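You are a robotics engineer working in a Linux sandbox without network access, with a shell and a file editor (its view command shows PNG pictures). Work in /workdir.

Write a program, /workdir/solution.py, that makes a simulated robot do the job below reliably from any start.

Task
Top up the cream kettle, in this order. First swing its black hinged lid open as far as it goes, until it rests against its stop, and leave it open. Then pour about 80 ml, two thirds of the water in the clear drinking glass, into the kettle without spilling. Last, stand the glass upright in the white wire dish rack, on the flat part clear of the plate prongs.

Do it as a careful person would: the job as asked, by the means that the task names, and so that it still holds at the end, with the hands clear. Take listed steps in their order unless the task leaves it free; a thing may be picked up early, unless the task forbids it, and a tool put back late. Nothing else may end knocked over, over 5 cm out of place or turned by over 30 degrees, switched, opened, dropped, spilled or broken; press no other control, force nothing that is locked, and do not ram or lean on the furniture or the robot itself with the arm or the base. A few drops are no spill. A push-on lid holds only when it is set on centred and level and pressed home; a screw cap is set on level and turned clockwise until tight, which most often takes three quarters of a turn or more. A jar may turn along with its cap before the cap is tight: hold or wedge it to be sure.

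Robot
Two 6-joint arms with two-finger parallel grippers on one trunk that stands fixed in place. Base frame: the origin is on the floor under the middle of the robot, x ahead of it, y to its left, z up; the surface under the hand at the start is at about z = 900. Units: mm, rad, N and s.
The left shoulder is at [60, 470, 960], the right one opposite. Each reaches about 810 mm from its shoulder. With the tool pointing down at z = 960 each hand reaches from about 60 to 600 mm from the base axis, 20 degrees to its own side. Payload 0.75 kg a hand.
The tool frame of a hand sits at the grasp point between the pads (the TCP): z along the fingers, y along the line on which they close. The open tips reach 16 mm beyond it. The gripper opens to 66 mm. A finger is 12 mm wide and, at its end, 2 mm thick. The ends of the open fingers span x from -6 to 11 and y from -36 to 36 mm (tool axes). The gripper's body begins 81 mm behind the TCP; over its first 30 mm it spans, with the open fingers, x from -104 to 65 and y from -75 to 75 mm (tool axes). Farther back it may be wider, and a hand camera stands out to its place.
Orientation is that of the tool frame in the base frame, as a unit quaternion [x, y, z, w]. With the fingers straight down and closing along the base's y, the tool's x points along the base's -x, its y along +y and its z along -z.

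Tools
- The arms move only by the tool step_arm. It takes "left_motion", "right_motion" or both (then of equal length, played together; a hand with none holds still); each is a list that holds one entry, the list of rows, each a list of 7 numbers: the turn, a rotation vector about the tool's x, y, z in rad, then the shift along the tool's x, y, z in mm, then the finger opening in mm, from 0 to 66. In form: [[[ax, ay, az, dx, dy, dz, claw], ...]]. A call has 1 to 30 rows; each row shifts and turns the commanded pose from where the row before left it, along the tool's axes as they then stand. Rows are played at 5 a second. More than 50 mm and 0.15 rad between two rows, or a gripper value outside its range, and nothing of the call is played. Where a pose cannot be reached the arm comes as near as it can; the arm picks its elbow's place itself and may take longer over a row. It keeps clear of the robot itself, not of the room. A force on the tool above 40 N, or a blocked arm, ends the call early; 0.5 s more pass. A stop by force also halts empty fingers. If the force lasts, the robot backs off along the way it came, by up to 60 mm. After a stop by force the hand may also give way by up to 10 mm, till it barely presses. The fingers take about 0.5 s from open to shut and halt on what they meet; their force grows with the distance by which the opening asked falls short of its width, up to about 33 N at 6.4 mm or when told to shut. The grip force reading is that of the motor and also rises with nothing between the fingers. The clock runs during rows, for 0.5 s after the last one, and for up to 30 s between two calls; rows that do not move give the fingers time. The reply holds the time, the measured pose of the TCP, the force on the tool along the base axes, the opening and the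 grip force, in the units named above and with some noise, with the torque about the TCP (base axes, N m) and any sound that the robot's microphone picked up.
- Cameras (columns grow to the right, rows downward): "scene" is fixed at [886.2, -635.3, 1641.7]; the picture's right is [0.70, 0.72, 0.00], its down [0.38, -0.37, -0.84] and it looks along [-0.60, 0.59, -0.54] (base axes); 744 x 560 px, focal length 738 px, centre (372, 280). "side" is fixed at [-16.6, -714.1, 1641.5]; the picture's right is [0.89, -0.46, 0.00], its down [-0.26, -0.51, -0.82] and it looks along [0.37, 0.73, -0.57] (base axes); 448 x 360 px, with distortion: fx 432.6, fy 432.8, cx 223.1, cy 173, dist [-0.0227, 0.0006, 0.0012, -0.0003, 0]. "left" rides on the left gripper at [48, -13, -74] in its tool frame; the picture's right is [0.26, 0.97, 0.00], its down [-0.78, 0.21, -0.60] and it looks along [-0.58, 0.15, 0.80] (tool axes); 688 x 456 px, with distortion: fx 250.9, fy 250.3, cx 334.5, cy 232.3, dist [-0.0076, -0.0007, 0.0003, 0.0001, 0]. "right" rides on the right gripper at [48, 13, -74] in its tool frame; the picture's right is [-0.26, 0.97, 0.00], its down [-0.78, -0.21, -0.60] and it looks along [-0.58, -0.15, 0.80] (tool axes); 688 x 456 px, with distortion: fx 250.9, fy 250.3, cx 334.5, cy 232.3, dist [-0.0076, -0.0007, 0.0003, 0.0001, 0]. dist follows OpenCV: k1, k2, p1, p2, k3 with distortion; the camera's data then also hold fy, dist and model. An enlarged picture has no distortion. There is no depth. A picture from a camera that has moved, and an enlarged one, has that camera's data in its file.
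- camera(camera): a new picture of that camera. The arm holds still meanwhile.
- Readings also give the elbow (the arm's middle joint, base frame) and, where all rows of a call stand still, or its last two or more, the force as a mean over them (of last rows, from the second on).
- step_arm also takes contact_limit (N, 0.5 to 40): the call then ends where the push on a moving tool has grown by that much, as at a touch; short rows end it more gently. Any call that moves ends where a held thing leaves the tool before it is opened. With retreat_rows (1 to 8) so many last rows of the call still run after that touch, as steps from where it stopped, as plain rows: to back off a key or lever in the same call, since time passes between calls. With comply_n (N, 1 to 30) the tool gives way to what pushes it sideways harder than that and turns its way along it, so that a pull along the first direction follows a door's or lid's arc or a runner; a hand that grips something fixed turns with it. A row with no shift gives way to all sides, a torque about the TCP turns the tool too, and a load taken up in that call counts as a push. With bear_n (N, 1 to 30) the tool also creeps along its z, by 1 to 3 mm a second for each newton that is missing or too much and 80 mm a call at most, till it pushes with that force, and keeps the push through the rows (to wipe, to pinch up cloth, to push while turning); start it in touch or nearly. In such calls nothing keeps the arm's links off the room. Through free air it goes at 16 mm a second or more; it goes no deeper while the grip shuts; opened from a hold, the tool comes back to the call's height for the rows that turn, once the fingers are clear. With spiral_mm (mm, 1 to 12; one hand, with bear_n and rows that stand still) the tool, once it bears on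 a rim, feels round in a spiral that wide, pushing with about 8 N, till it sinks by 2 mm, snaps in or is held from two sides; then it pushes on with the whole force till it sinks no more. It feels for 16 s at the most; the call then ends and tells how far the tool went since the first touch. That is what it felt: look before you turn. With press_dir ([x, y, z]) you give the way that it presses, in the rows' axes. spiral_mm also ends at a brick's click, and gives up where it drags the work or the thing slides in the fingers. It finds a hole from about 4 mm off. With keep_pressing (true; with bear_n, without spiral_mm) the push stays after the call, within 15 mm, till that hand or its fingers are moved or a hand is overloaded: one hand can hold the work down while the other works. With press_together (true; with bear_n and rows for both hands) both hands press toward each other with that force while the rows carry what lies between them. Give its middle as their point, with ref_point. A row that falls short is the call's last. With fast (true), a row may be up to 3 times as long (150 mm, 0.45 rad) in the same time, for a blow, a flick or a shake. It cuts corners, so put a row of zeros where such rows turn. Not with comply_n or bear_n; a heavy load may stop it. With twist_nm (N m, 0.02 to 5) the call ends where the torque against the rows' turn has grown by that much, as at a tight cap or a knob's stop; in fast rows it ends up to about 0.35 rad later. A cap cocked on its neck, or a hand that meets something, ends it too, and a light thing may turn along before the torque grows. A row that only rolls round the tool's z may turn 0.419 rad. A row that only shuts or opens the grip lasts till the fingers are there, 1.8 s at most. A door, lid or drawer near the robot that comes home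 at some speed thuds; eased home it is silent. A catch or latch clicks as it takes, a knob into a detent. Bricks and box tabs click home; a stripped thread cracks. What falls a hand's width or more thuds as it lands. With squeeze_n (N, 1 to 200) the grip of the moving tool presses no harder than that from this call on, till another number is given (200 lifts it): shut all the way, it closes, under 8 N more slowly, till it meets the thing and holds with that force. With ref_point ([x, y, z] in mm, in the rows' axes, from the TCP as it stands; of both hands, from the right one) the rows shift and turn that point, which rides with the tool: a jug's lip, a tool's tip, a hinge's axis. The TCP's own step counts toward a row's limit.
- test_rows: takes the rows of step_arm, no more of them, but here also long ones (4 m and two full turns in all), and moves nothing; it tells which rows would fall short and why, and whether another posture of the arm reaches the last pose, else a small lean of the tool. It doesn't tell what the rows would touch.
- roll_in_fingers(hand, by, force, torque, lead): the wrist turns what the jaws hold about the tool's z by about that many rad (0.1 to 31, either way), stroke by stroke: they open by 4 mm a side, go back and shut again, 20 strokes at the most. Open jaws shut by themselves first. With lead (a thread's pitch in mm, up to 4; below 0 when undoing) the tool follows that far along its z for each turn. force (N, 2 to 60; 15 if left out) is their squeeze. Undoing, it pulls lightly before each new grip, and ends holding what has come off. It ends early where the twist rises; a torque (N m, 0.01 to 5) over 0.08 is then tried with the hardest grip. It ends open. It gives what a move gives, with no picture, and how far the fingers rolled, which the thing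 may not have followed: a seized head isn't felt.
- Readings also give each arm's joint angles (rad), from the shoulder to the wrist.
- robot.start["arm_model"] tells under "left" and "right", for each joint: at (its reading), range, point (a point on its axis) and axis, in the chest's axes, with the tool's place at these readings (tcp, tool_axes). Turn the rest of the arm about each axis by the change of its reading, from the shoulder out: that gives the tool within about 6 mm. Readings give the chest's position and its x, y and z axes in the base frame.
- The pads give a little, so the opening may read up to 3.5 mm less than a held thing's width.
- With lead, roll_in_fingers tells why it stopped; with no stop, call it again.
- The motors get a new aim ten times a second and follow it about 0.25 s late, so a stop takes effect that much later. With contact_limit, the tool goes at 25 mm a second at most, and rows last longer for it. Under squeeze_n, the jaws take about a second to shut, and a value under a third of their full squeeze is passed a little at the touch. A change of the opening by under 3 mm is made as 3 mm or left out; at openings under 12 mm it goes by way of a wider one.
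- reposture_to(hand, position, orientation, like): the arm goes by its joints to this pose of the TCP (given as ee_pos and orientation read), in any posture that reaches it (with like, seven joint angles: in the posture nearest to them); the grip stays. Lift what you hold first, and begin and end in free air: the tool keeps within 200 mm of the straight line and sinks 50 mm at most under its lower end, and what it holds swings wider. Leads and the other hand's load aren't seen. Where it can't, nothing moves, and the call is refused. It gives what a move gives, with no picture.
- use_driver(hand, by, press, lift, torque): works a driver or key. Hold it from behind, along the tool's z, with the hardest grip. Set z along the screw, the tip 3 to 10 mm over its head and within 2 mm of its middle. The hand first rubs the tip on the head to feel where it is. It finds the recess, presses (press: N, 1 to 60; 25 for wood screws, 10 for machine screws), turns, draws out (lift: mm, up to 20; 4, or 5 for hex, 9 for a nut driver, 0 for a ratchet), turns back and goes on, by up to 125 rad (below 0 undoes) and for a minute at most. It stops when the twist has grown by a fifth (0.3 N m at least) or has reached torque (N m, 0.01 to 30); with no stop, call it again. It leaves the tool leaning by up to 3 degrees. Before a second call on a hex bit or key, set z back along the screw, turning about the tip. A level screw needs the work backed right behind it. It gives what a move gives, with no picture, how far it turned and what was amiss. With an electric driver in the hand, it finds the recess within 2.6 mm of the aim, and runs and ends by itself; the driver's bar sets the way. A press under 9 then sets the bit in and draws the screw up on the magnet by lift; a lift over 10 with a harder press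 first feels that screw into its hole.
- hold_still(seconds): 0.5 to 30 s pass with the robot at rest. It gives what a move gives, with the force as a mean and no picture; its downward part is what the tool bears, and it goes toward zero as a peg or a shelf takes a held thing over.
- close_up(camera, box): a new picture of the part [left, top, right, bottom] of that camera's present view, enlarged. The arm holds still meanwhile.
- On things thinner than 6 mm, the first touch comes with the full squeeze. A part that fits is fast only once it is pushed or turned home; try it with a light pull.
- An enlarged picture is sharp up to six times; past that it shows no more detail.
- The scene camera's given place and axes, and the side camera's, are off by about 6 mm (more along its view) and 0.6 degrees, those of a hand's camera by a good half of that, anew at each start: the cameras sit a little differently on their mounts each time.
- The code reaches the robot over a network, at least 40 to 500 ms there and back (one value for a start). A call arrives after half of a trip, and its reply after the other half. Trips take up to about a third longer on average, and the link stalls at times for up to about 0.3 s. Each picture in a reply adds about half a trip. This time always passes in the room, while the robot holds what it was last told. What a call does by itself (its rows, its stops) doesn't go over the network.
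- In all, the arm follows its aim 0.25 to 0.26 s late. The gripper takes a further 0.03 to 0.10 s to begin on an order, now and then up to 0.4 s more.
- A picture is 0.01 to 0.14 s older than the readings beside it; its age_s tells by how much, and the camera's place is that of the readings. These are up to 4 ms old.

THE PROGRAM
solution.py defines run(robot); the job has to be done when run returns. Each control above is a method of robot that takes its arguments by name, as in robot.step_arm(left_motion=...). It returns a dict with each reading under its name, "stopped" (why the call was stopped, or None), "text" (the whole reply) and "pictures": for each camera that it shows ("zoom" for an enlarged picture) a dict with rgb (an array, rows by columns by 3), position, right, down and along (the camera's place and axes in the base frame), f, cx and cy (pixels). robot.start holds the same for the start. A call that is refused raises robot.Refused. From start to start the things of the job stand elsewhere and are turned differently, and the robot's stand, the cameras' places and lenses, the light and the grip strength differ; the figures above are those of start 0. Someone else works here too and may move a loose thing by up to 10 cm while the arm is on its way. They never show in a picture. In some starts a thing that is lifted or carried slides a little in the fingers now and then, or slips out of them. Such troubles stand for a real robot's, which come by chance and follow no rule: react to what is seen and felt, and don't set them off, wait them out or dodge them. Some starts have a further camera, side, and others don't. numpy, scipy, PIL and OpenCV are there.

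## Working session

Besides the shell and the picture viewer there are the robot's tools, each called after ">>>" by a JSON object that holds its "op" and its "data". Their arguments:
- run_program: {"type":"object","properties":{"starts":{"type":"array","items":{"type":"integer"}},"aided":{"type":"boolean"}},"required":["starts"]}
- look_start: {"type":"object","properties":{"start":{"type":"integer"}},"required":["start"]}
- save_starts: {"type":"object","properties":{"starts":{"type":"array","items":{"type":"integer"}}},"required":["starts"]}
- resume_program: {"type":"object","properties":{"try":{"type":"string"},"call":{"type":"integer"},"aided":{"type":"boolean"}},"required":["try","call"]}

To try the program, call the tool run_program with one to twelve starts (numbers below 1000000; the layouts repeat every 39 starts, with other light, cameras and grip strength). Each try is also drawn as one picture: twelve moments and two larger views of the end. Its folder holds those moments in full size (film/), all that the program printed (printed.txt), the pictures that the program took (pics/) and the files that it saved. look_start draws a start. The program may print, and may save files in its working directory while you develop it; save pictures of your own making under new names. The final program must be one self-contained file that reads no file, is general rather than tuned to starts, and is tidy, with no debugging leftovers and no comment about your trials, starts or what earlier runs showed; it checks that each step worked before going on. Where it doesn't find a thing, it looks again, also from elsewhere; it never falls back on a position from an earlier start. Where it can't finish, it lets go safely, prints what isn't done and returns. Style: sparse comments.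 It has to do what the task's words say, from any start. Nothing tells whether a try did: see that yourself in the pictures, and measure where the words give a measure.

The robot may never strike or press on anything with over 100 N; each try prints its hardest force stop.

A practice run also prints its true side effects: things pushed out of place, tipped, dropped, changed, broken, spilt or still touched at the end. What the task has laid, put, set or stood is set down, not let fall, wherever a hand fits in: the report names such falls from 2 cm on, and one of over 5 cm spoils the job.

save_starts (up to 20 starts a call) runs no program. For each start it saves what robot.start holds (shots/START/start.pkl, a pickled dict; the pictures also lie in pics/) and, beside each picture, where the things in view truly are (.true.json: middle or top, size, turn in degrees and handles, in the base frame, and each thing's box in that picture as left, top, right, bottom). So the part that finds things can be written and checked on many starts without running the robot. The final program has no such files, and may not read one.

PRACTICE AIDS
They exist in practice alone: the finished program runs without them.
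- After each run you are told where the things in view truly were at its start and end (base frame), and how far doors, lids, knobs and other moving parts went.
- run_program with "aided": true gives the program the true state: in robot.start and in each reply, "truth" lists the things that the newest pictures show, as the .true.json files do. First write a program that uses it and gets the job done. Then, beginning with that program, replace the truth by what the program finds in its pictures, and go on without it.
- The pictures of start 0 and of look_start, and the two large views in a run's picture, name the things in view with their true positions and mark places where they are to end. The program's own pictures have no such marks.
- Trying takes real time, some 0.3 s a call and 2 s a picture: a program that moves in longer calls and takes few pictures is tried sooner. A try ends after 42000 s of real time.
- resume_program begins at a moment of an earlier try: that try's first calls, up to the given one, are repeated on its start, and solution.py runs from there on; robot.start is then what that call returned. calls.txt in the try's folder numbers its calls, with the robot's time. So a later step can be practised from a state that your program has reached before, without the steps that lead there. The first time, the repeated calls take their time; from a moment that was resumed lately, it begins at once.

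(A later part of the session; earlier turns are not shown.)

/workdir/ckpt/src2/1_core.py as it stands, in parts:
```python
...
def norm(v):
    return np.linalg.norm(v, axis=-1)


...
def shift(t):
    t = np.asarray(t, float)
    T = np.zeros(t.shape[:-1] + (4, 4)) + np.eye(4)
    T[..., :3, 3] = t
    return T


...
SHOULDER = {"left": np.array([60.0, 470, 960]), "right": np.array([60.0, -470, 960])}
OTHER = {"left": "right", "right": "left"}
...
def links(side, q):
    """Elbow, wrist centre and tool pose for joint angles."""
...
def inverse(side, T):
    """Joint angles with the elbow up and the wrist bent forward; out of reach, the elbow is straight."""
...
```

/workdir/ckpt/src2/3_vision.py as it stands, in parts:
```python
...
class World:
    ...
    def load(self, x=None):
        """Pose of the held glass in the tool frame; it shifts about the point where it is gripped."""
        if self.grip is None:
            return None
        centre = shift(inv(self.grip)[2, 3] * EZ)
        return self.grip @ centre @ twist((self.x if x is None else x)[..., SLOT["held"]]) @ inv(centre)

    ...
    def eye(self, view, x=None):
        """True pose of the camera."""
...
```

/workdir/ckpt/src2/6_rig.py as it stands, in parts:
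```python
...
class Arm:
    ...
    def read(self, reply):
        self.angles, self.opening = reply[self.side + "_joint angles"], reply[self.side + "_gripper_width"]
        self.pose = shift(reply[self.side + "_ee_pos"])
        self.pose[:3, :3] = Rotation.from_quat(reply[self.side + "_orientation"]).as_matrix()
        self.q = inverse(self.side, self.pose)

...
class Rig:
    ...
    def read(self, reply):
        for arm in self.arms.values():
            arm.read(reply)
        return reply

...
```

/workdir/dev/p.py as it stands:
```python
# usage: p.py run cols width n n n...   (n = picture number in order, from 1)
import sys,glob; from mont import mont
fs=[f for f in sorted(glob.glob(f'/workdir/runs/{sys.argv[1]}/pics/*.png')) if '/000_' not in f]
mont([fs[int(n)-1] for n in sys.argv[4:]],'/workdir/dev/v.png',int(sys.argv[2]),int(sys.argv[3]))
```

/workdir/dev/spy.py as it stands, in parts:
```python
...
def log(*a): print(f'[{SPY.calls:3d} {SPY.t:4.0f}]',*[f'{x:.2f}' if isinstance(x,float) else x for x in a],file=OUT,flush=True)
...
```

```bash
cd /workdir; cat runs/017_start13/log.txt | cut -c1-220 | head -90; ls runs/017_start13; cat runs/017_start13/printed.txt | head -20
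```

```text
[  0    0]   see 0 left survey fingers 0.96
[  0    0]   see 0 right survey fingers 0.99
[  2    2] resync left -> None cpu 0 K [-383.  117.] -176 lid -0.00 0 G [-413. -177.] [413.0, 177.0, 956.0] 0
[  3    5] REPLY left joints allow a turn about the tool's z of: [3.142, -2.967]
[  4    5]   see 2 left search_views fingers 0.90
[  4    5] located rack -> True cpu 4
[  4    5] located body 0 -> True cpu 1
[  4    5] located glass 0 -> True cpu 1
[  5   17] REPLY left joints allow a turn about the tool's z of: [2.443, -3.491]
[  6   17]   see 3 left study_kettle rack 0.83 body 0.70 fingers 0.95
[  7   22] REPLY left joints allow a turn about the tool's z of: [3.491, -2.443]
[  8   22]   see 4 left study_kettle rack 0.66 body 0.68 fingers 0.84
[  9   29] REPLY left joints allow a turn about the tool's z of: [2.967, -2.967]
[ 10   30] resync right -> None cpu 0 K [-4. -2.] -176 lid -0.00 0 G [-5.  -1.4] [413.0, 177.0, 956.0] 0
[ 11   34] REPLY right joints allow a turn about the tool's z of: [2.443, -3.491]
[ 12   34]   see 5 right study_kettle rack 0.69 body 0.63 glass 0.19! fingers 0.84
[ 13   40] REPLY right joints allow a turn about the tool's z of: [3.491, -2.443]
[ 14   40]   see 6 right study_kettle rack 0.73 body 0.71 glass 0.11! fingers 0.89
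[ 15   40]   see 7 scene* study_kettle kettle 0.92
[ 15   40]   see 6 right study_kettle kettle 0.74
[ 15   40]   see 5 right study_kettle kettle 0.69
[ 15   40]   see 4 left study_kettle kettle 0.70
[ 15   40]   see 3 left study_kettle kettle 0.70
[ 15   40]   see 2 left study_kettle kettle 0.62
[ 15   40]   see 2 left read_lid
[ 15   40]   see 3 left read_lid lid 0.89
[ 15   40]   see 4 left read_lid lid 0.77
[ 15   40]   see 5 right read_lid lid 0.94
[ 15   40]   see 6 right read_lid lid 0.58
[ 15   40]   see 7 scene* read_lid lid 0.90
[ 15   40] read_lid -> 0.00 cpu 1 K [ 0. -2.] 0 lid -0.00 0 G [-1.5 -1.8] [413.0, 177.0, 956.0] 0
[ 15   40] study_kettle -> None cpu 5 K [ 0. -2.] 0 lid -0.00 0 G [-1.5 -1.8] [413.0, 177.0, 956.0] 0
[ 15   40] find rack kettle glass -> None cpu 12 K [ 0. -2.] 0 lid -0.00 0 G [-1.5 -1.8] [413.0, 177.0, 956.0] 0
[ 15   40] plan_opening -> (6, 'left', np.float64(0.65)) cpu 0
[ 16   48] REPLY right joints allow a turn about the tool's z of: [4.538, -1.571]
[ 17   48]   see 8 right still_there rack 0.59 lid 0.52 glass 0.26! fingers 0.29!
[ 18   48]   see 9 scene* <genexpr> rack 0.69 kettle 0.96 lid 0.86 glass 0.61
[ 19   53] REPLY right joints allow a turn about the tool's z of: [4.538, -1.396]
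[ 20   54] REPLY right joints allow a turn about the tool's z of: [4.538, -1.396]
[ 21   56] REPLY right joints allow a turn about the tool's z of: [4.538, -1.396]
[ 22   57] REPLY right joints allow a turn about the tool's z of: [4.538, -1.396]
[ 22   57]   settle right 3 [ 0.  -0.  -0.1  0.  -0.   0. ] [-0.1  0.   0.4  0.  -0.2 -0.2] [0.6 0.7 1.2 0.8 1.7 1.7]
[ 23   62] REPLY left joints allow a turn about the tool's z of: [3.142, -2.793]
[ 24   66] REPLY left joints allow a turn about the tool's z of: [3.316, -2.793]
[ 25   66]   see 10 left still_there rack 0.72 kettle 0.45 lid 0.87 fingers 0.75
[ 26   68] REPLY right joints allow a turn about the tool's z of: [4.712, -1.396]
[ 27   70] REPLY right joints allow a turn about the tool's z of: [4.712, -1.396]
[ 28   71] REPLY right joints allow a turn about the tool's z of: [4.712, -1.396]
[ 29   73] REPLY right joints allow a turn about the tool's z of: [4.712, -1.222]
[ 29   73] press_on right 36 -> True cpu 0 K [ 0. -2.] 0 lid -0.00 0 G [ 0.2 -2.1] [413.0, 177.0, 956.0] 0
[ 30   75] REPLY right joints allow a turn about the tool's z of: [4.712, -1.222]
[ 31   78] REPLY left joints allow a turn about the tool's z of: [3.142, -2.793]
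[ 32   80] REPLY left joints allow a turn about the tool's z of: [3.142, -2.793]
[ 33   81] REPLY left joints allow a turn about the tool's z of: [3.142, -2.793]
[ 34   83] REPLY left joints allow a turn about the tool's z of: [3.142, -2.793]
[ 34   83]   settle left 3 [-0.1  0.1 -0.3  0.   0.4 -0.1] [-0.1  0.3 -0.5  0.1  0.5 -0.3] [1.2 0.8 1.  0.3 0.3 1.4]
[ 35   83]   see 11 left still_there rack 0.81 lid 0.82 fingers 0.77
[ 36   83]   see 12 scene* <genexpr> rack 0.72 kettle 0.91 lid 0.91 glass 0.67
[ 37   87] REPLY left joints allow a turn about the tool's z of: [3.142, -2.793]
[ 38   88] REPLY left joints allow a turn about the tool's z of: [3.142, -2.793]
[ 39   90] REPLY left joints allow a turn about the tool's z of: [3.142, -2.793]
[ 39   90] grip left -> 22.70 cpu 0 K [ 1. -2.] 0 lid -0.00 0 G [ 0.2 -2.1] [413.0, 177.0, 956.0] 0
[ 40   91] REPLY left joints allow a turn about the tool's z of: [3.142, -2.793]
[ 41   92] REPLY left joints allow a turn about the tool's z of: [3.142, -2.793] | stops so far: 1, the hardest at 40 N | stopped in row 2 (left hand): the force on the tool passed its limit at 40 N (the readings are fro
[ 41   92] pull_knob TROUBLE the left arm was stopped (stopped in row 2 (left hand): the force on the tool passed its limit at 40 N (the readings are from after the stop); the commanded pose is now the measured one)
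[ 42   93] REPLY left joints allow a turn about the tool's z of: [3.142, -2.793] | stops so far: 1, the hardest at 40 N
[ 43   94] REPLY left joints allow a turn about the tool's z of: [3.142, -2.793] | stops so far: 2, the hardest at 40 N | stopped in row 1 (left hand): the force on the tool passed its limit at 40 N (the readings are fro
[ 43   94] grip TROUBLE the left arm was stopped (stopped in row 1 (left hand): the force on the tool passed its limit at 40 N (the readings are from after the stop); the commanded pose is now the measured one)
[ 44   96] REPLY right joints allow a turn about the tool's z of: [4.712, -1.222] | stops so far: 2, the hardest at 40 N
[ 45   98] REPLY right joints allow a turn about the tool's z of: [4.712, -1.396] | stops so far: 2, the hardest at 40 N
[ 46   99] REPLY stops so far: 2, the hardest at 40 N
[ 46   99] resync left -> None cpu 0 K [ 1. -2.] 0 lid -0.00 0 G [ 0.2 -2.1] [413.0, 177.0, 956.0] 0
[ 47  104] REPLY left joints allow a turn about the tool's z of: [3.142, -2.793] | stops so far: 2, the hardest at 40 N
[ 48  109] REPLY left joints allow a turn about the tool's z of: [2.967, -2.967] | stops so far: 2, the hardest at 40 N
[ 48  109] swing_lid TROUBLE the left arm was stopped (stopped in row 1 (left hand): the force on the tool passed its limit at 40 N (the readings are from after the stop); the commanded pose is now the measured one)
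[ 49  110] REPLY stops so far: 2, the hardest at 40 N
[ 49  110] resync right -> None cpu 0 K [ 1. -2.] 0 lid -0.00 0 G [ 0.2 -2.1] [413.0, 177.0, 956.0] 0
[ 50  116] REPLY right joints allow a turn about the tool's z of: [4.014, -1.92] | stops so far: 2, the hardest at 40 N
[ 51  121] REPLY right joints allow a turn about the tool's z of: [2.967, -2.967] | stops so far: 2, the hardest at 40 N
[ 52  123] REPLY right joints allow a turn about the tool's z of: [2.967, -2.967] | stops so far: 2, the hardest at 40 N
[ 52  123] grip right -> 65.90 cpu 0 K [ 1. -2.] 0 lid -0.00 0 G [ 0.2 -2.1] [413.0, 177.0, 956.0] 0
[ 53  125] REPLY left joints allow a turn about the tool's z of: [2.967, -2.967] | stops so far: 2, the hardest at 40 N
[ 53  125] grip left -> 65.80 cpu 0 K [ 1. -2.] 0 lid -0.00 0 G [ 0.2 -2.1] [413.0, 177.0, 956.0] 0
[ 55  132] REPLY left joints allow a turn about the tool's z of: [2.967, -2.967] | stops so far: 2, the hardest at 40 N
[ 56  132]   see 13 scene* <genexpr> rack 0.73 kettle 0.90 glass 0.61
[ 56  132]   see 14 left <genexpr> rack 0.68 kettle 0.74 fingers 0.97
[ 56  132]   see 13 scene* read_lid lid 0.55
[ 56  132]   see 14 left read_lid lid 0.69
[ 56  132] read_lid -> 0.10 cpu 0 K [ 1. -2.] 0 lid -0.00 6 G [-0.  -2.1] [413.0, 177.0, 956.0] 0
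[ 56  132] review_lid -> None cpu 1 K [ 1. -2.] 0 lid -0.00 6 G [-0.  -2.1] [413.0, 177.0, 956.0] 0
calls.txt
film
film.png
log.pkl
log.txt
pics
printed.txt
solution.py
Setback: the left arm was stopped (stopped in row 1 (left hand): the force on the tool passed its limit at 40 N (the readings are from after the stop); the commanded pose is now the measured one)
Setback: the left arm was stopped (stopped in row 2 (left hand): the held thing left the tool; the commanded pose is now the measured one)
Setback: the left arm was stopped (stopped in row 2 (left hand): the force on the tool passed its limit at 40 N (the readings are from after the stop); the commanded pose is now the measured one)
Setback: the left arm was stopped (stopped in row 1 (left hand): the held thing left the tool; the commanded pose is now the measured one)
Setback: the left arm was stopped (stopped in row 2 (left hand): the held thing left the tool; the commanded pose is now the measured one)
Setback: the left arm was stopped (stopped in row 2 (left hand): the force on the tool passed its limit at 40 N (the readings are from after the stop); the commanded pose is now the measured one)
Not done: open the kettle's lid; pour the water; stand the glass in the rack
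```

```bash
cd /workdir; cat > dev/lg.py <<'E'
import sys,pickle,numpy as np,glob
np.set_printoptions(precision=1,suppress=True,linewidth=220)
ns={}
exec(''.join(open(f).read() for f in sorted(glob.glob('/workdir/src/*.py'))),ns)
globals().update(ns)
run_,side,a,b=sys.argv[1],sys.argv[2],int(sys.argv[3]),int(sys.argv[4])
LOG,V=pickle.load(open(f'/workdir/runs/{run_}/log.pkl','rb'))
for c,k,kw,d,g in LOG:
    if a<=c<=b:
        cmd,trim,slack,p,o,f,w=d[side]
        T=shift(p);T[:3,:3]=Rotation.from_quat(o).as_matrix()
        print(c,kw[:5],'pos',np.array(p),'cmd-pos',cmd[:3,3]-p,'F',np.array(f),'w',w,'q',np.degrees(inverse(side,T)).round(),'dq',np.degrees(inverse(side,cmd)-inverse(side,T)), 'other F',np.array(d[OTHER[side]][5]))
E
python dev/lg.py 017_start13 left 31 46; grep -n "pull_knob\|swing_lid\|plan_opening\|grip left\|read_lid ->" runs/017_start13/log.txt | cut -c1-200
```

```text
31 left_ pos [ 371.1  -95.8 1147.3] cmd-pos [ 1.8  0.6 11.1] F [-13.   23.2 -12.9] w 50.0 q [-64.  27.  52.  11.  46. -12.] dq [ 0.1 -0.2 -1.2  0.3  0.1 -0.2] other F [ 9.5  1.1 23.7]
32 left_ pos [ 371.8  -96.2 1150.2] cmd-pos [-2.5  2.1 22.5] F [ -5.9  13.5 -11.1] w 50.0 q [-64.  27.  52.  11.  46. -12.] dq [-0.2 -1.1 -1.3  0.3  0.1 -0.4] other F [ 9.4  0.8 22.9]
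33 left_ pos [ 372.   -96.1 1151.1] cmd-pos [-3.2  2.9 25.6] F [ 3.3 -4.7  1.1] w 50.0 q [-64.  27.  52.  11.  46. -12.] dq [-0.2 -1.4 -1.3  0.1  0.  -0.4] other F [ 9.3  0.9 22.3]
34 left_ pos [ 371.8  -96.4 1151.7] cmd-pos [-3.5  3.8 26.3] F [-0.4  2.3 -4. ] w 50.0 q [-64.  26.  52.  11.  46. -12.] dq [-0.2 -1.5 -1.3  0.1  0.3 -0.4] other F [ 7.1  0.6 23. ]
37 left_ pos [ 387.9 -120.6 1133. ] cmd-pos [ 1.3  1.2 12.1] F [-14.1  27.8 -13.9] w 50.0 q [-63.  34.  42.  10.  48. -11.] dq [ 0.1 -0.3 -1.   0.4  0.  -0.2] other F [ 6.2  0.1 22.3]
38 left_ pos [ 387.9 -120.5 1135.4] cmd-pos [-2.4  3.7 21.5] F [ -9.2  19.4 -12.4] w 50.0 q [-63.  34.  42.  10.  48. -11.] dq [-0.1 -1.4 -0.7  0.4  0.2 -0.4] other F [ 5.9  1.  22.4]
39 left_ pos [ 388.9 -119.9 1135.5] cmd-pos [-3.4  3.1 21.4] F [  8.8 -15.   11. ] w 22.7 q [-63.  34.  42.  10.  48. -12.] dq [-0.1 -1.5 -0.4 -0.1 -0.1 -0.1] other F [ 5.2  1.  21.3]
40 left_ pos [ 388.3 -119.1 1135.7] cmd-pos [-4.4  2.4 29.1] F [-12.   26.9 -21.5] w 22.7 q [-63.  35.  41.  10.  49. -11.] dq [-0.2 -1.3 -1.9 -0.2  0.4  0.1] other F [ 4.2  0.5 22.4]
41 left_ pos [ 388.3 -119.1 1135.7] cmd-pos [-5.3  2.5 34. ] F [-2.2  4.8  1.1] w 22.8 q [-63.  35.  40.  10.  50. -11.] dq [-0.3 -1.4 -2.5 -0.2  0.6  0.2] other F [-3.3 -0.2 -1. ]
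42 left_ pos [ 388.4 -119.7 1135.8] cmd-pos [-2.6  4.6 23.8] F [ 16.5 -31.9   9.7] w 22.8 q [-63.  35.  40.  10.  50. -11.] dq [-0.1 -1.5 -0.9  0.3  0.4 -0.3] other F [-3.2 -0.9 -0.8]
43 left_ pos [ 388.1 -118.  1141.9] cmd-pos [-2.3  2.9 17.7] F [-11.9  24.  -12.5] w 37.8 q [-63.  34.  40.  10.  50. -11.] dq [-0.2 -0.7 -1.5  0.3  1.  -0.4] other F [-3.  -1.1 -0.9]
44 right pos [ 388.  -118.1 1142.3] cmd-pos [ 0.1  0.1 -0.4] F [-10.3  22.6 -11.6] w 37.8 q [-63.  34.  40.  10.  50. -11.] dq [ 0.  -0.1  0.2  0.  -0.1 -0. ] other F [ 0.   2.2 -6.4]
45 right pos [ 388.1 -118.4 1142.5] cmd-pos [ 0.   0.4 -0.6] F [ -8.4  18.1 -10.4] w 37.8 q [-63.  35.  40.  10.  50. -12.] dq [ 0.1 -0.1  0.2 -0.2 -0.   0.2] other F [ 0.2  1.8 -6.7]
46 hand pos [ 388.1 -119.3 1143.9] cmd-pos [-2.2  5.4 23.5] F [  7.1 -15.3   8.1] w 37.8 q [-63.  35.  40.  10.  50. -11.] dq [-0.  -1.9 -0.1  0.3 -0.2 -0.1] other F [ 1.5  2.2 -6.2]
31:[ 15   40] read_lid -> 0.00 cpu 1 K [ 0. -2.] 0 lid -0.00 0 G [-1.5 -1.8] [413.0, 177.0, 956.0] 0
34:[ 15   40] plan_opening -> (6, 'left', np.float64(0.65)) cpu 0
62:[ 39   90] grip left -> 22.70 cpu 0 K [ 1. -2.] 0 lid -0.00 0 G [ 0.2 -2.1] [413.0, 177.0, 956.0] 0
65:[ 41   92] pull_knob TROUBLE the left arm was stopped (stopped in row 2 (left hand): the force on the tool passed its limit at 40 N (the readings are from after the stop); the commanded pose is now
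75:[ 48  109] swing_lid TROUBLE the left arm was stopped (stopped in row 1 (left hand): the force on the tool passed its limit at 40 N (the readings are from after the stop); the commanded pose is now
83:[ 53  125] grip left -> 65.80 cpu 0 K [ 1. -2.] 0 lid -0.00 0 G [ 0.2 -2.1] [413.0, 177.0, 956.0] 0
89:[ 56  132] read_lid -> 0.10 cpu 0 K [ 1. -2.] 0 lid -0.00 6 G [-0.  -2.1] [413.0, 177.0, 956.0] 0
93:[ 57  139] plan_opening -> (6, 'left', np.float64(0.65)) cpu 0
120:[ 81  189] grip left -> 22.30 cpu 0 K [ 0. -1.] 0 lid 0.00 6 G [-0.2 -2.1] [413.0, 177.0, 956.0] 0
122:[ 82  191] pull_knob TROUBLE the left arm was stopped (stopped in row 2 (left hand): the held thing left the tool; the commanded pose is now the measured one)
125:[ 84  194] grip left -> 38.00 cpu 0 K [ 1. -4.] 1 lid -0.00 6 G [-0.2 -2.1] [413.0, 177.0, 956.0] 0
133:[ 90  210] swing_lid TROUBLE the left arm was stopped (stopped in row 2 (left hand): the held thing left the tool; the commanded pose is now the measured one)
141:[ 95  226] grip left -> 66.00 cpu 0 K [ 1. -4.] 1 lid -0.00 6 G [-0.2 -2.1] [413.0, 177.0, 956.0] 0
147:[ 98  232] read_lid -> 0.11 cpu 0 K [-0. -2.] 0 lid -0.00 6 G [-0.4 -2. ] [413.0, 177.0, 956.0] 0
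151:[ 99  239] plan_opening -> (6, 'left', np.float64(0.65)) cpu 0
176:[122  288] grip left -> 22.60 cpu 0 K [ 0. -1.] -1 lid -0.00 6 G [-0.5 -2. ] [413.0, 177.0, 956.0] 0
179:[124  290] pull_knob TROUBLE the left arm was stopped (stopped in row 2 (left hand): the force on the tool passed its limit at 40 N (the readings are from after the stop); the commanded pose is no
182:[126  293] grip left -> 37.40 cpu 0 K [ 0. -1.] -1 lid -0.00 6 G [-0.5 -2. ] [413.0, 177.0, 956.0] 0
190:[132  311] swing_lid TROUBLE the left arm was stopped (stopped in row 2 (left hand): the force on the tool passed its limit at 40 N (the readings are from after the stop); the commanded pose is no
198:[137  328] grip left -> 65.50 cpu 0 K [ 0. -1.] -1 lid -0.00 6 G [-0.5 -2. ] [413.0, 177.0, 956.0] 0
204:[140  335] read_lid -> 0.10 cpu 0 K [ 0. -1.] 0 lid -0.00 6 G [-0.6 -2. ] [413.0, 177.0, 956.0] 0
208:[141  342] plan_opening -> (6, 'left', np.float64(0.65)) cpu 0
230:[161  386] grip left -> 21.10 cpu 0 K [-0. -1.] 0 lid 0.00 6 G [-0.5 -2. ] [413.0, 177.0, 956.0] 0
232:[162  387] pull_knob TROUBLE the knob slipped out of the fingers
240:[168  402] swing_lid TROUBLE the left arm was stopped (stopped in row 1 (left hand): the held thing left the tool; the commanded pose is now the measured one)
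248:[173  420] grip left -> 65.90 cpu 0 K [ 1. -3.] 1 lid -0.00 6 G [-0.5 -2. ] [413.0, 177.0, 956.0] 0
254:[176  427] read_lid -> 0.11 cpu 0 K [ 0. -1.] 0 lid -0.00 6 G [-0.6 -2. ] [413.0, 177.0, 956.0] 0
258:[177  434] plan_opening -> (6, 'left', np.float64(0.65)) cpu 0
279:[196  476] grip left -> 22.40 cpu 0 K [ 0. -1.] 0 lid 0.00 6 G [-0.5 -2. ] [413.0, 177.0, 956.0] 0
282:[198  479] pull_knob TROUBLE the left arm was stopped (stopped in row 2 (left hand): the held thing left the tool; the commanded pose is now the measured one)
285:[200  482] grip left -> 38.00 cpu 0 K [ 0. -2.] 0 lid -0.00 6 G [-0.5 -2. ] [413.0, 177.0, 956.0] 0
293:[206  499] swing_lid TROUBLE the left arm was stopped (stopped in row 2 (left hand): the held thing left the tool; the commanded pose is now the measured one)
301:[211  516] grip left -> 66.00 cpu 0 K [ 0. -2.] 0 lid -0.00 6 G [-0.5 -2. ] [413.0, 177.0, 956.0] 0
307:[214  522] read_lid -> 0.10 cpu 0 K [ 0. -1.] 0 lid -0.00 6 G [-0.6 -2. ] [413.0, 177.0, 956.0] 0
311:[215  530] plan_opening -> (6, 'left', np.float64(0.65)) cpu 0
335:[237  576] grip left -> 22.70 cpu 0 K [ 0. -1.] 0 lid -0.00 6 G [-0.6 -2. ] [413.0, 177.0, 956.0] 0
338:[239  578] pull_knob TROUBLE the left arm was stopped (stopped in row 2 (left hand): the force on the tool passed its limit at 40 N (the readings are from after the stop); the commanded pose is no
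341:[241  581] grip left -> 37.70 cpu 0 K [ 0. -1.] 0 lid -0.00 6 G [-0.6 -2. ] [413.0, 177.0, 956.0] 0
349:[247  597] swing_lid TROUBLE the left arm was stopped (stopped in row 2 (left hand): the force on the tool passed its limit at 40 N (the readings are from after the stop); the commanded pose is no
```

View /workdir/runs/017_start13/film.png

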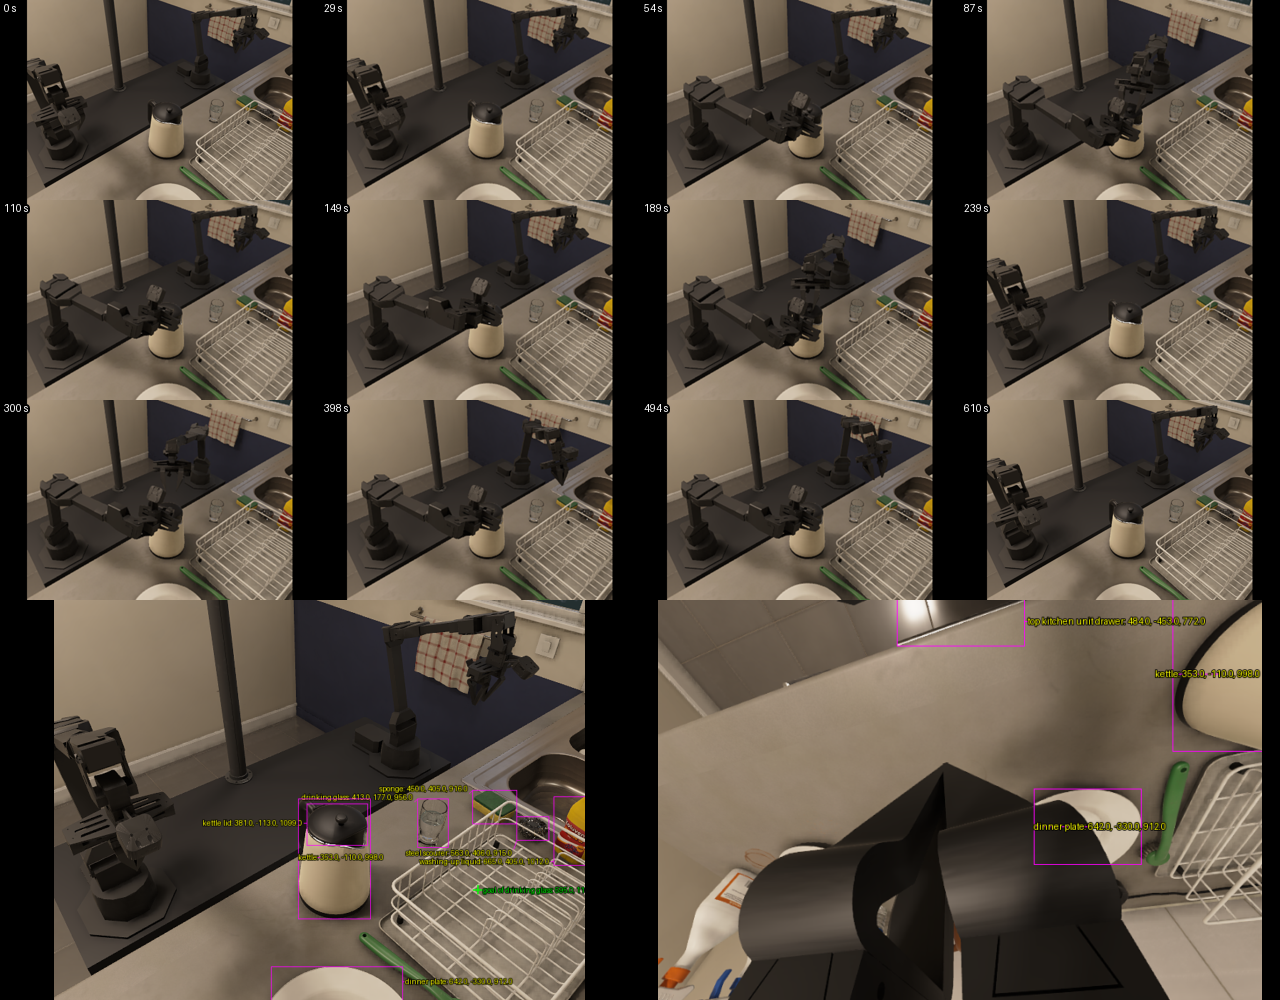

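```bash
cd /workdir; cat > dev/ph.py <<'E'
import sys,pickle,numpy as np,glob
np.set_printoptions(precision=1,suppress=True,linewidth=220)
ns={}
exec(''.join(open(f).read() for f in sorted(glob.glob('/workdir/src/*.py'))),ns)
globals().update(ns)
R=[]
for f in sorted(glob.glob('/workdir/runs/01[37]_*/log.pkl')):
    L=pickle.load(open(f,'rb'))
    if not isinstance(L,tuple): continue
    for e in L[0]:
        c,k,kw,d=e[:4]
        for side in SHOULDER:
            if not kw.startswith(side): continue
            cmd,trim,slack,p,o,F,w=d[side]
            if w<45: continue
            T=shift(p);T[:3,:3]=Rotation.from_quat(o).as_matrix();q=inverse(side,T)
            W=links(side,q+np.vstack([np.zeros(6),1e-4*np.eye(6)]))[1]
            J=(W[1:4]-W[0])/1e-4/1000
            R.append([int(f.split('start')[1].split('/')[0]),side=='left',*np.degrees(q[1:3]),norm(np.array(F)),*(J@F),w])
R=np.array(R)
for a,b in zip([20,30,35,40,45,50,60,70,80,100],[30,35,40,45,50,60,70,80,100,170]):
    k=(R[:,3]>=a)&(R[:,3]<b)
    if k.any(): print(a,b,k.sum(),'F pct',np.percentile(R[k,4],[50,90,100]),'tau sh',np.percentile(R[k,6],[0,5,50,95,100]),'el',np.percentile(R[k,7],[0,5,50,95,100]),'yaw',np.percentile(R[k,5],[5,95]))
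for s in np.unique(R[:,0]):
  for l in (1,0):
    k=(R[:,0]==s)&(R[:,1]==l)&(R[:,8]>62)
    if k.sum()>8: print(s,l,k.sum(),'sh',np.percentile(R[k,6],[3,97]),'el',np.percentile(R[k,7],[3,97]))
E
python dev/ph.py; grep -n "stopped in row" runs/017_start17/log.txt | cut -c1-150
```

```text
20 30 8 F pct [ 3.9 35.4 37.3] tau sh [-1.8 -1.6  1.8  2.2  2.3] el [0.7 0.7 0.9 1.1 1.1] yaw [-0.2  0.5]
35 40 13 F pct [25.2 35.3 37.5] tau sh [-2.3 -1.9  1.3  2.9  4.6] el [-0.3  0.3  1.4  1.8  1.8] yaw [-0.7  0.6]
40 45 27 F pct [25.9 33.6 36.4] tau sh [-2.7 -2.6 -0.3  3.2  4.3] el [-1.6 -1.2  1.   1.9  2.1] yaw [-0.5  0.6]
45 50 28 F pct [25.5 33.5 34.5] tau sh [-2.9 -1.7  3.   5.3  5.5] el [-1.3 -0.9  0.8  2.6  2.6] yaw [-0.4  0.6]
50 60 134 F pct [17.1 28.7 32.6] tau sh [-5.1 -2.8 -0.6  4.7  6.4] el [-5.  -1.9  0.6  2.6  3.5] yaw [-0.7  0.7]
60 70 49 F pct [14.5 24.8 26.2] tau sh [-2.9 -2.6 -1.   5.4  6.5] el [-1.9 -1.7  0.4  3.3  3.7] yaw [-0.7  0.7]
70 80 81 F pct [13.5 20.8 24.5] tau sh [-2.8 -2.6 -1.2  3.6  4.4] el [-2.4 -1.9  1.5  2.6  3.1] yaw [-0.6  0.6]
80 100 202 F pct [ 7.9 16.5 21. ] tau sh [-5.6 -2.3  0.5  3.6  5.5] el [-3.9 -2.1 -0.9  2.5  3.4] yaw [-0.6  0.7]
100 170 88 F pct [ 7.9 13.8 17.8] tau sh [-4.7 -2.3  0.6  3.9  4.7] el [-3.4 -2.3 -0.9  3.2  3.5] yaw [-0.5  0.5]
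1.0 1 30 sh [-1.7  2.2] el [-1.7  2.2]
1.0 0 24 sh [-1.8  2.9] el [-1.5  1.8]
3.0 1 30 sh [-2.2  3.5] el [-2.   2.3]
4.0 1 19 sh [-2.   3.4] el [-2.2  2.4]
4.0 0 17 sh [-2.5  3.8] el [-2.1  2.2]
6.0 1 27 sh [-1.8  3.2] el [-2.2  2.6]
13.0 1 19 sh [-2.6  3.3] el [-1.4  2.1]
17.0 1 40 sh [-2.4  3. ] el [-2.2  2.3]
23.0 1 31 sh [-2.5  3.4] el [-2.2  2.4]
23.0 0 18 sh [-2.7  3.7] el [-2.1  2.2]
28.0 1 24 sh [-2.4  3.9] el [-2.3  2.5]
243:[196  381] REPLY left joints allow a turn about the tool's z of: [2.967, -2.967] | stops so far: 1, the hardest at 40 N | stopped in row 18 (left 
244:[196  381] rack_glass TROUBLE the left arm was stopped (stopped in row 18 (left hand): the force on the tool passed its limit at 40 N (the reading
```

```bash
cd /workdir; grep -v "REPLY.*joints allow a turn about the tool's z of: [^|]*$" runs/017_start17/log.txt | cut -c1-200 | tail -42
```

```text
1.92[-3. -0. -1.] 1.81[-3. -0. -1.] 1.74[-3. -0. -1.] 1.79[-3. -0. -1.] [194  374] check_hold left -> 2.76 cpu 2 K [ 1. -2.] 0 lid 82.00 82 H [ 1.8 -3.2 -3.2] tilt 16 15.80 [-0.1 -0.6] [-2.7 -0.1 -0.6
[195  374]   see 78 left stand_glass rack 0.44
[196  381] REPLY left joints allow a turn about the tool's z of: [2.967, -2.967] | stops so far: 1, the hardest at 40 N | stopped in row 18 (left hand): the force on the tool passed its limit at 40 N 
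[196  381] rack_glass TROUBLE the left arm was stopped (stopped in row 18 (left hand): the force on the tool passed its limit at 40 N (the readings are from after the stop); the commanded pose is now 
[197  383] REPLY left joints allow a turn about the tool's z of: [2.967, -2.967] | stops so far: 1, the hardest at 40 N
[197  383] grip left -> 57.40 cpu 0 K [ 1. -2.] 0 lid 82.00 82 H [ 2.3 -4.9 -1.3] tilt 0 0.40 [-0.  -0.6] [-2.7 -0.1 -0.6]
[197  383] plan_spot -> (np.float64(2.6856923218563926), array([420.5, 168.8, 900. ])) cpu 0
[198  384] REPLY stops so far: 1, the hardest at 40 N
[198  384] resync left -> None cpu 0 K [ 1. -2.] 0 lid 82.00 82 H [ 1.5 -4.8 -2.2] tilt 0 0.30 [-0.  -0.6] [-2.7 -0.1 -0.6]
[198  384] set_down TROUBLE no free way for the left arm
[198  384] regroup TROUBLE no free way for the left arm
[199  388] REPLY left joints allow a turn about the tool's z of: [2.967, -2.967] | stops so far: 1, the hardest at 40 N
[199  388] grip left -> 57.40 cpu 0 K [ 1. -2.] 0 lid 82.00 82 H [ 1.4 -4.9 -2.4] tilt 0 0.20 [-0.  -0.6] [-2.7 -0.1 -0.6]
[199  388] plan_spot -> (np.float64(2.6856923218563926), array([420.5, 168.8, 900. ])) cpu 0
[199  388] set_down TROUBLE no free way for the left arm
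[199  388] regroup TROUBLE no free way for the left arm
[200  391] REPLY left joints allow a turn about the tool's z of: [2.967, -2.967] | stops so far: 1, the hardest at 40 N
[200  391] grip left -> 57.40 cpu 0 K [ 1. -2.] 0 lid 82.00 82 H [ 1.4 -4.9 -1.4] tilt 0 0.20 [-0.  -0.6] [-2.7 -0.1 -0.6]
[200  391] plan_spot -> (np.float64(2.6856923218563926), array([420.5, 168.8, 900. ])) cpu 0
[200  391] set_down TROUBLE no free way for the left arm
[200  391] regroup TROUBLE no free way for the left arm
[201  395] REPLY left joints allow a turn about the tool's z of: [2.967, -2.967] | stops so far: 1, the hardest at 40 N
[201  395] grip left -> 57.40 cpu 0 K [ 1. -2.] 0 lid 82.00 82 H [ 1.4 -5.1 -1.9] tilt 0 0.20 [-0.  -0.6] [-2.7 -0.1 -0.6]
[201  395] plan_spot -> (np.float64(2.6856923218563926), array([420.5, 168.8, 900. ])) cpu 0
[201  395] set_down TROUBLE no free way for the left arm
[201  395] regroup TROUBLE no free way for the left arm
[202  399] REPLY left joints allow a turn about the tool's z of: [2.967, -2.967] | stops so far: 1, the hardest at 40 N
[202  399] grip left -> 57.40 cpu 0 K [ 1. -2.] 0 lid 82.00 82 H [ 1.7 -4.9 -2.4] tilt 0 0.10 [-0.  -0.6] [-2.7 -0.1 -0.6]
[202  399] plan_spot -> (np.float64(2.6856923218563926), array([420.5, 168.8, 900. ])) cpu 0
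[202  399] set_down TROUBLE no free way for the left arm
[202  399] regroup TROUBLE no free way for the left arm
[203  402] REPLY left joints allow a turn about the tool's z of: [2.967, -2.967] | stops so far: 1, the hardest at 40 N
[203  402] grip left -> 57.40 cpu 0 K [ 1. -2.] 0 lid 82.00 82 H [ 1.7 -5.  -1.4] tilt 1 0.10 [-0.  -0.6] [-2.7 -0.1 -0.6]
[203  402] plan_spot -> (np.float64(2.6856923218563926), array([420.5, 168.8, 900. ])) cpu 0
[203  402] set_down TROUBLE no free way for the left arm
[203  402] regroup TROUBLE no free way for the left arm
[204  406] REPLY left joints allow a turn about the tool's z of: [2.967, -2.967] | stops so far: 1, the hardest at 40 N
[204  406] grip left -> 57.40 cpu 0 K [ 1. -2.] 0 lid 82.00 82 H [ 1.8 -5.  -1.9] tilt 1 0.30 [-0.  -0.6] [-2.7 -0.1 -0.6]
[204  406] plan_spot -> (np.float64(2.6856923218563926), array([420.5, 168.8, 900. ])) cpu 0
[204  406] set_down TROUBLE no free way for the left arm
[204  406] regroup TROUBLE no free way for the left arm
[204  406] cpu 63.28
```

```bash
cd /workdir; python dev/lg.py 017_start17 left 186 199; echo; grep -n "rack_glass TROUBLE" runs/017_start28/log.txt | cut -c1-60; n=$(grep "rack_glass TROUBLE" runs/017_start28/log.txt | head -1 | sed 's/\[ *\([0-9]*\).*/\1/'); python dev/lg.py 017_start28 left $((n-8)) $((n+2)); cd dev; python p.py 017_start17 2 600 75 76 77 78
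```

```text
190 left_ pos [ 500.6  251.  1183.7] cmd-pos [1.5 1.9 4.6] F [ 3.  -2.3  7.4] w 57.4 q [-26.   3.  72.  -0.  66.  -1.] dq [ 0.4 -0.2 -0.3 -0.2 -0.4  0.3] other F [ 0.7 -0.1 -0.2]
191 left_ pos [ 659.2  416.9 1141.8] cmd-pos [ 2.7 -0.1 14.7] F [-22.1   3.2 -10.3] w 57.4 q [-6. 19. 62.  3. 50. -4.] dq [ 0.   0.  -1.8  0.  -0.1  0. ] other F [-0.5 -0.5  0.4]
196 left_ pos [ 701.5  411.3 1039.7] cmd-pos [-1.5  1.4 25.4] F [-32.9   2.5 -12.6] w 57.4 q [-5. 41. 38.  0. 68. -2.] dq [ 0.1 -3.6  3.2  0.1 -3.5 -0.4] other F [ 0.6 -0.1 -0.5]
197 left_ pos [ 701.7  411.1 1040.5] cmd-pos [-0.2  0.2 -0.8] F [-29.4   2.8 -11.5] w 57.4 q [-5. 41. 38.  0. 68. -2.] dq [ 0.  -0.2  0.4 -0.  -0.3  0. ] other F [-0.5  0.4  0.2]
198 hand pos [ 701.9  411.2 1040.6] cmd-pos [-1.5  0.  27. ] F [-9.1 -0.3 -8.5] w 57.4 q [-5. 41. 38.  0. 68. -2.] dq [-0.  -1.9 -0.8  0.  -0.1 -0. ] other F [-0.4  0.5 -0.6]
199 left_ pos [ 701.7  411.1 1041.4] cmd-pos [-1.3  0.1 26.2] F [-4.8 -0.2 -5.6] w 57.4 q [-5. 40. 38.  0. 68. -2.] dq [ 0.  -1.7 -1.1 -0.1  0.1  0.1] other F [-0.3 -0.1  0.2]

195:[153  320] rack_glass TROUBLE the left arm was stopped (
147 left_ pos [ 496.2  234.7 1194.6] cmd-pos [1.1 0.1 9.1] F [-7.1  2.4 -3.7] w 57.6 q [-28.   4.  69.   0.  67.  -2.] dq [ 0.1 -0.1 -1.  -0.2 -0.2 -0.1] other F [-0.2 -0.1  0.4]
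148 left_ pos [ 658.7  316.4 1152.7] cmd-pos [-0.1 -0.7 12.8] F [-25.7   5.9 -15.5] w 57.6 q [-15.  23.  55.   4.  52.  -7.] dq [-0.1 -0.4 -1.   0.  -0.2 -0.1] other F [ 0.4  0.2 -0.1]
153 left_ pos [ 698.9  308.3 1051.9] cmd-pos [-1.7  0.6 23.7] F [-33.4   9.2 -13.9] w 57.6 q [-15.  45.  29.   2.  71.  -5.] dq [-0.  -5.2  6.8  0.2 -6.1 -0.5] other F [ 0.6  0.5 -0.3]
154 left_ pos [ 699.2  308.1 1053. ] cmd-pos [-0.3  0.2 -1.1] F [-31.3   8.4 -12. ] w 57.6 q [-15.  45.  28.   2.  71.  -5.] dq [ 0.  -0.2  0.5 -0.  -0.2  0. ] other F [-0.6  0.5 -0.6]
155 hand pos [ 699.4  308.1 1053.3] cmd-pos [-2.3  0.7 27.8] F [-2.5  0.7 -4.9] w 57.6 q [-15.  45.  28.   2.  71.  -5.] dq [-0.  -1.9 -0.8  0.1 -0.1 -0. ] other F [-0.3  0.8  0.4]
```

View /workdir/runs/017_start17/film.png

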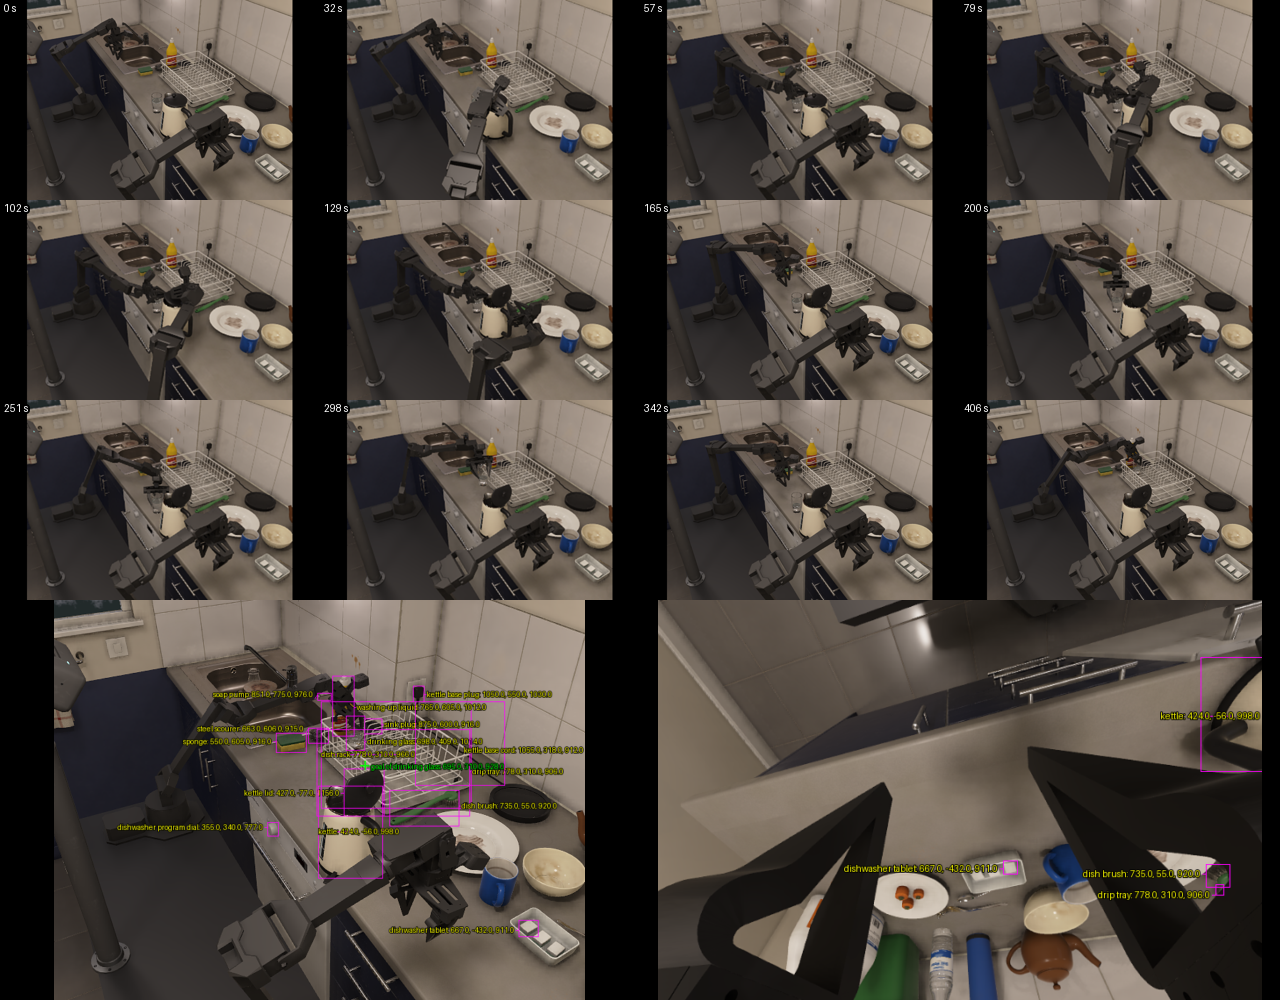

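```bash
cd /workdir
cat dev/dry.py; cat dev/ed.py; cat dev/truth.py | head -40
```

```text
# kinematic dry run of the whole job: dry.py layouts... ; layout+100*k shifts kettle and glass at random
from S import *
SOFTNESS[:]=0; SLACK[:]=0; SLACK_UNDER_LOAD[:]=0
class Fake:
    class Refused(Exception): pass
    def __init__(s,st): s.start=st; s.T={k:ee(st,k) for k in SHOULDER}; s.w={k:66 for k in SHOULDER}; s.rows=0; s.calls=0; s.grab=0
    def reply(s):
        r={'stopped':None}; s.calls+=1
        for k,T in s.T.items(): r.update({k+'_ee_pos':T[:3,3],k+'_orientation':Rotation.from_matrix(T[:3,:3]).as_quat(),k+'_joint angles':[0]*7,k+'_gripper_width':s.w[k]})
        return r
    def step_arm(s,**kw):
        for k,(rows,) in kw.items():
            k=k[:-7]
            for r in rows:
                s.T[k]=s.T[k]@twist(r[:6]); s.w[k]=r[6] if r[6] or not s.grab else s.grab; s.rows+=1
                q=inverse(k,s.T[k]); s.room=min(getattr(s,'room',9),joint_room(q))
        return s.reply()
    def reposture_to(s,**kw): return s.reply()
class Dry(Job):
    def shoot(s,*a): return 1
    def view(s,*a): return 1
    def observe(s,v,names=THINGS): return list(names)
    def find(s,*names):
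        for side,q in SEARCH_POSTURES[:1]: s.travel(side,np.array(q))
        for k in names: s.world.reset(k,s.true[k])
        s.world.reset('lid',0.0)
        for side in s.arms:
            s.park(OTHER[side])
            for roll in (.5,-.5): s.looks+=s.look_from(side,'kettle',roll) is not None
    def read_lid(s,v): s.world.reset('lid',LID_OPEN)
    def swing_lid(s): s.robot.grab=22; Job.swing_lid(s); s.robot.grab=56
    def pull_knob(s,side,at,shut): s.glide(side,at(np.linspace(0,LID_OPEN,9)),SLOW); s.world.reset('lid',LID_OPEN); s.note.append('lid:'+side[0])
    def press_on(s,side,d,l): s.glide(side,[shift(10*d)@s.tool(side)],SLOW); return True
    def check_hold(s,side): return 0
    def water(s): s.inspect_glass('left'); return 40 if s.poured else 120
    def pour(s,side,*a):
        c,p=cheapest(plan_pour(s.world,side,s.world.load(),*a)); Job.pour(s,side,*a); s.poured=True; s.note.append(f'pour:{side[0]} c{c:.0f} d{np.degrees(wrap(p[1]-p[0])):.0f} e{p[2]:.0f}')
    def lift(s,side,pose,grip): s.note.append(f'{side[0]}({np.degrees(np.arcsin(-grip[2,2])):.0f},{grip[2,3]:.0f})'); return Job.lift(s,side,pose,grip)
def bare_spots(w,v):
    c=w.pose('glass')[:3,3]; p=c+vec(*grid(np.arange(-175,176,35),np.arange(-280,141,35)).T,0)
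    return [c,*p[(p[:,0]>298)&(p[:,0]<w['rack'][0]-225)&(norm(p[:,:2]-w['kettle'][:2])>150)&(p[:,1]<w['rack'][1]+200)]]
import S; S.bare_spots=bare_spots
for a in map(int,sys.argv[1:]):
    r=Fake(start(a%100)); j=Dry(r); j.true=trueworld(a%100); j.note=[]; j.poured=False; j.looks=0; t0=time.process_time(); g=np.random.default_rng(a)
    while a>=100:
        t=trueworld(a%100); k=g.choice(['kettle','glass']); t[k][:2]+=g.uniform(50,100)*compass(g.uniform(0,7))[:2]
        if 290<t['glass'][0]<t['rack'][0]-205 and 325<t['kettle'][0]<470 and kettle_distance(place(inv(shift([*t['kettle'][:2],0])@spin(2,t['kettle'][2])),np.array([[*t['glass'],z] for z in (20,60,100)]))).min()>45: j.true=t; break
    try:
        for f in (j.survey,j.open_lid,j.top_up,j.rack_glass): f()
        res='ok'
    except Trouble as e: res=f'FAIL {f.__name__}: {e}'; pickle.dump((j.world.__dict__,{k:x.q for k,x in j.arms.items()}),open(f'/tmp/dry{a}.pkl','wb'))
    print(a,res,*j.note,f'looks{j.looks} rows{r.rows} room{r.room:.2f} cpu{time.process_time()-t0:.0f}',flush=True)
def sub(f,a,b):
    f='/workdir/src/'+f; s=open(f).read(); assert s.count(a)==1,(f,a,s.count(a)); open(f,'w').write(s.replace(a,b))
def cut(f,a,b,new):
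    f='/workdir/src/'+f; s=open(f).read(); assert s.count(a)==1,(f,a,s.count(a)); i=s.index(a); j=s.index(b,i+1) if b else len(s); open(f,'w').write(s[:i]+new+s[j:])
import json,glob
def truth(s):
    d={}
    for f in sorted(glob.glob(f'/workdir/shots/{s}/pics/*.true.json')):
        for x in json.load(open(f))['things']:
            d.setdefault(x['name'],x)
    return d
```

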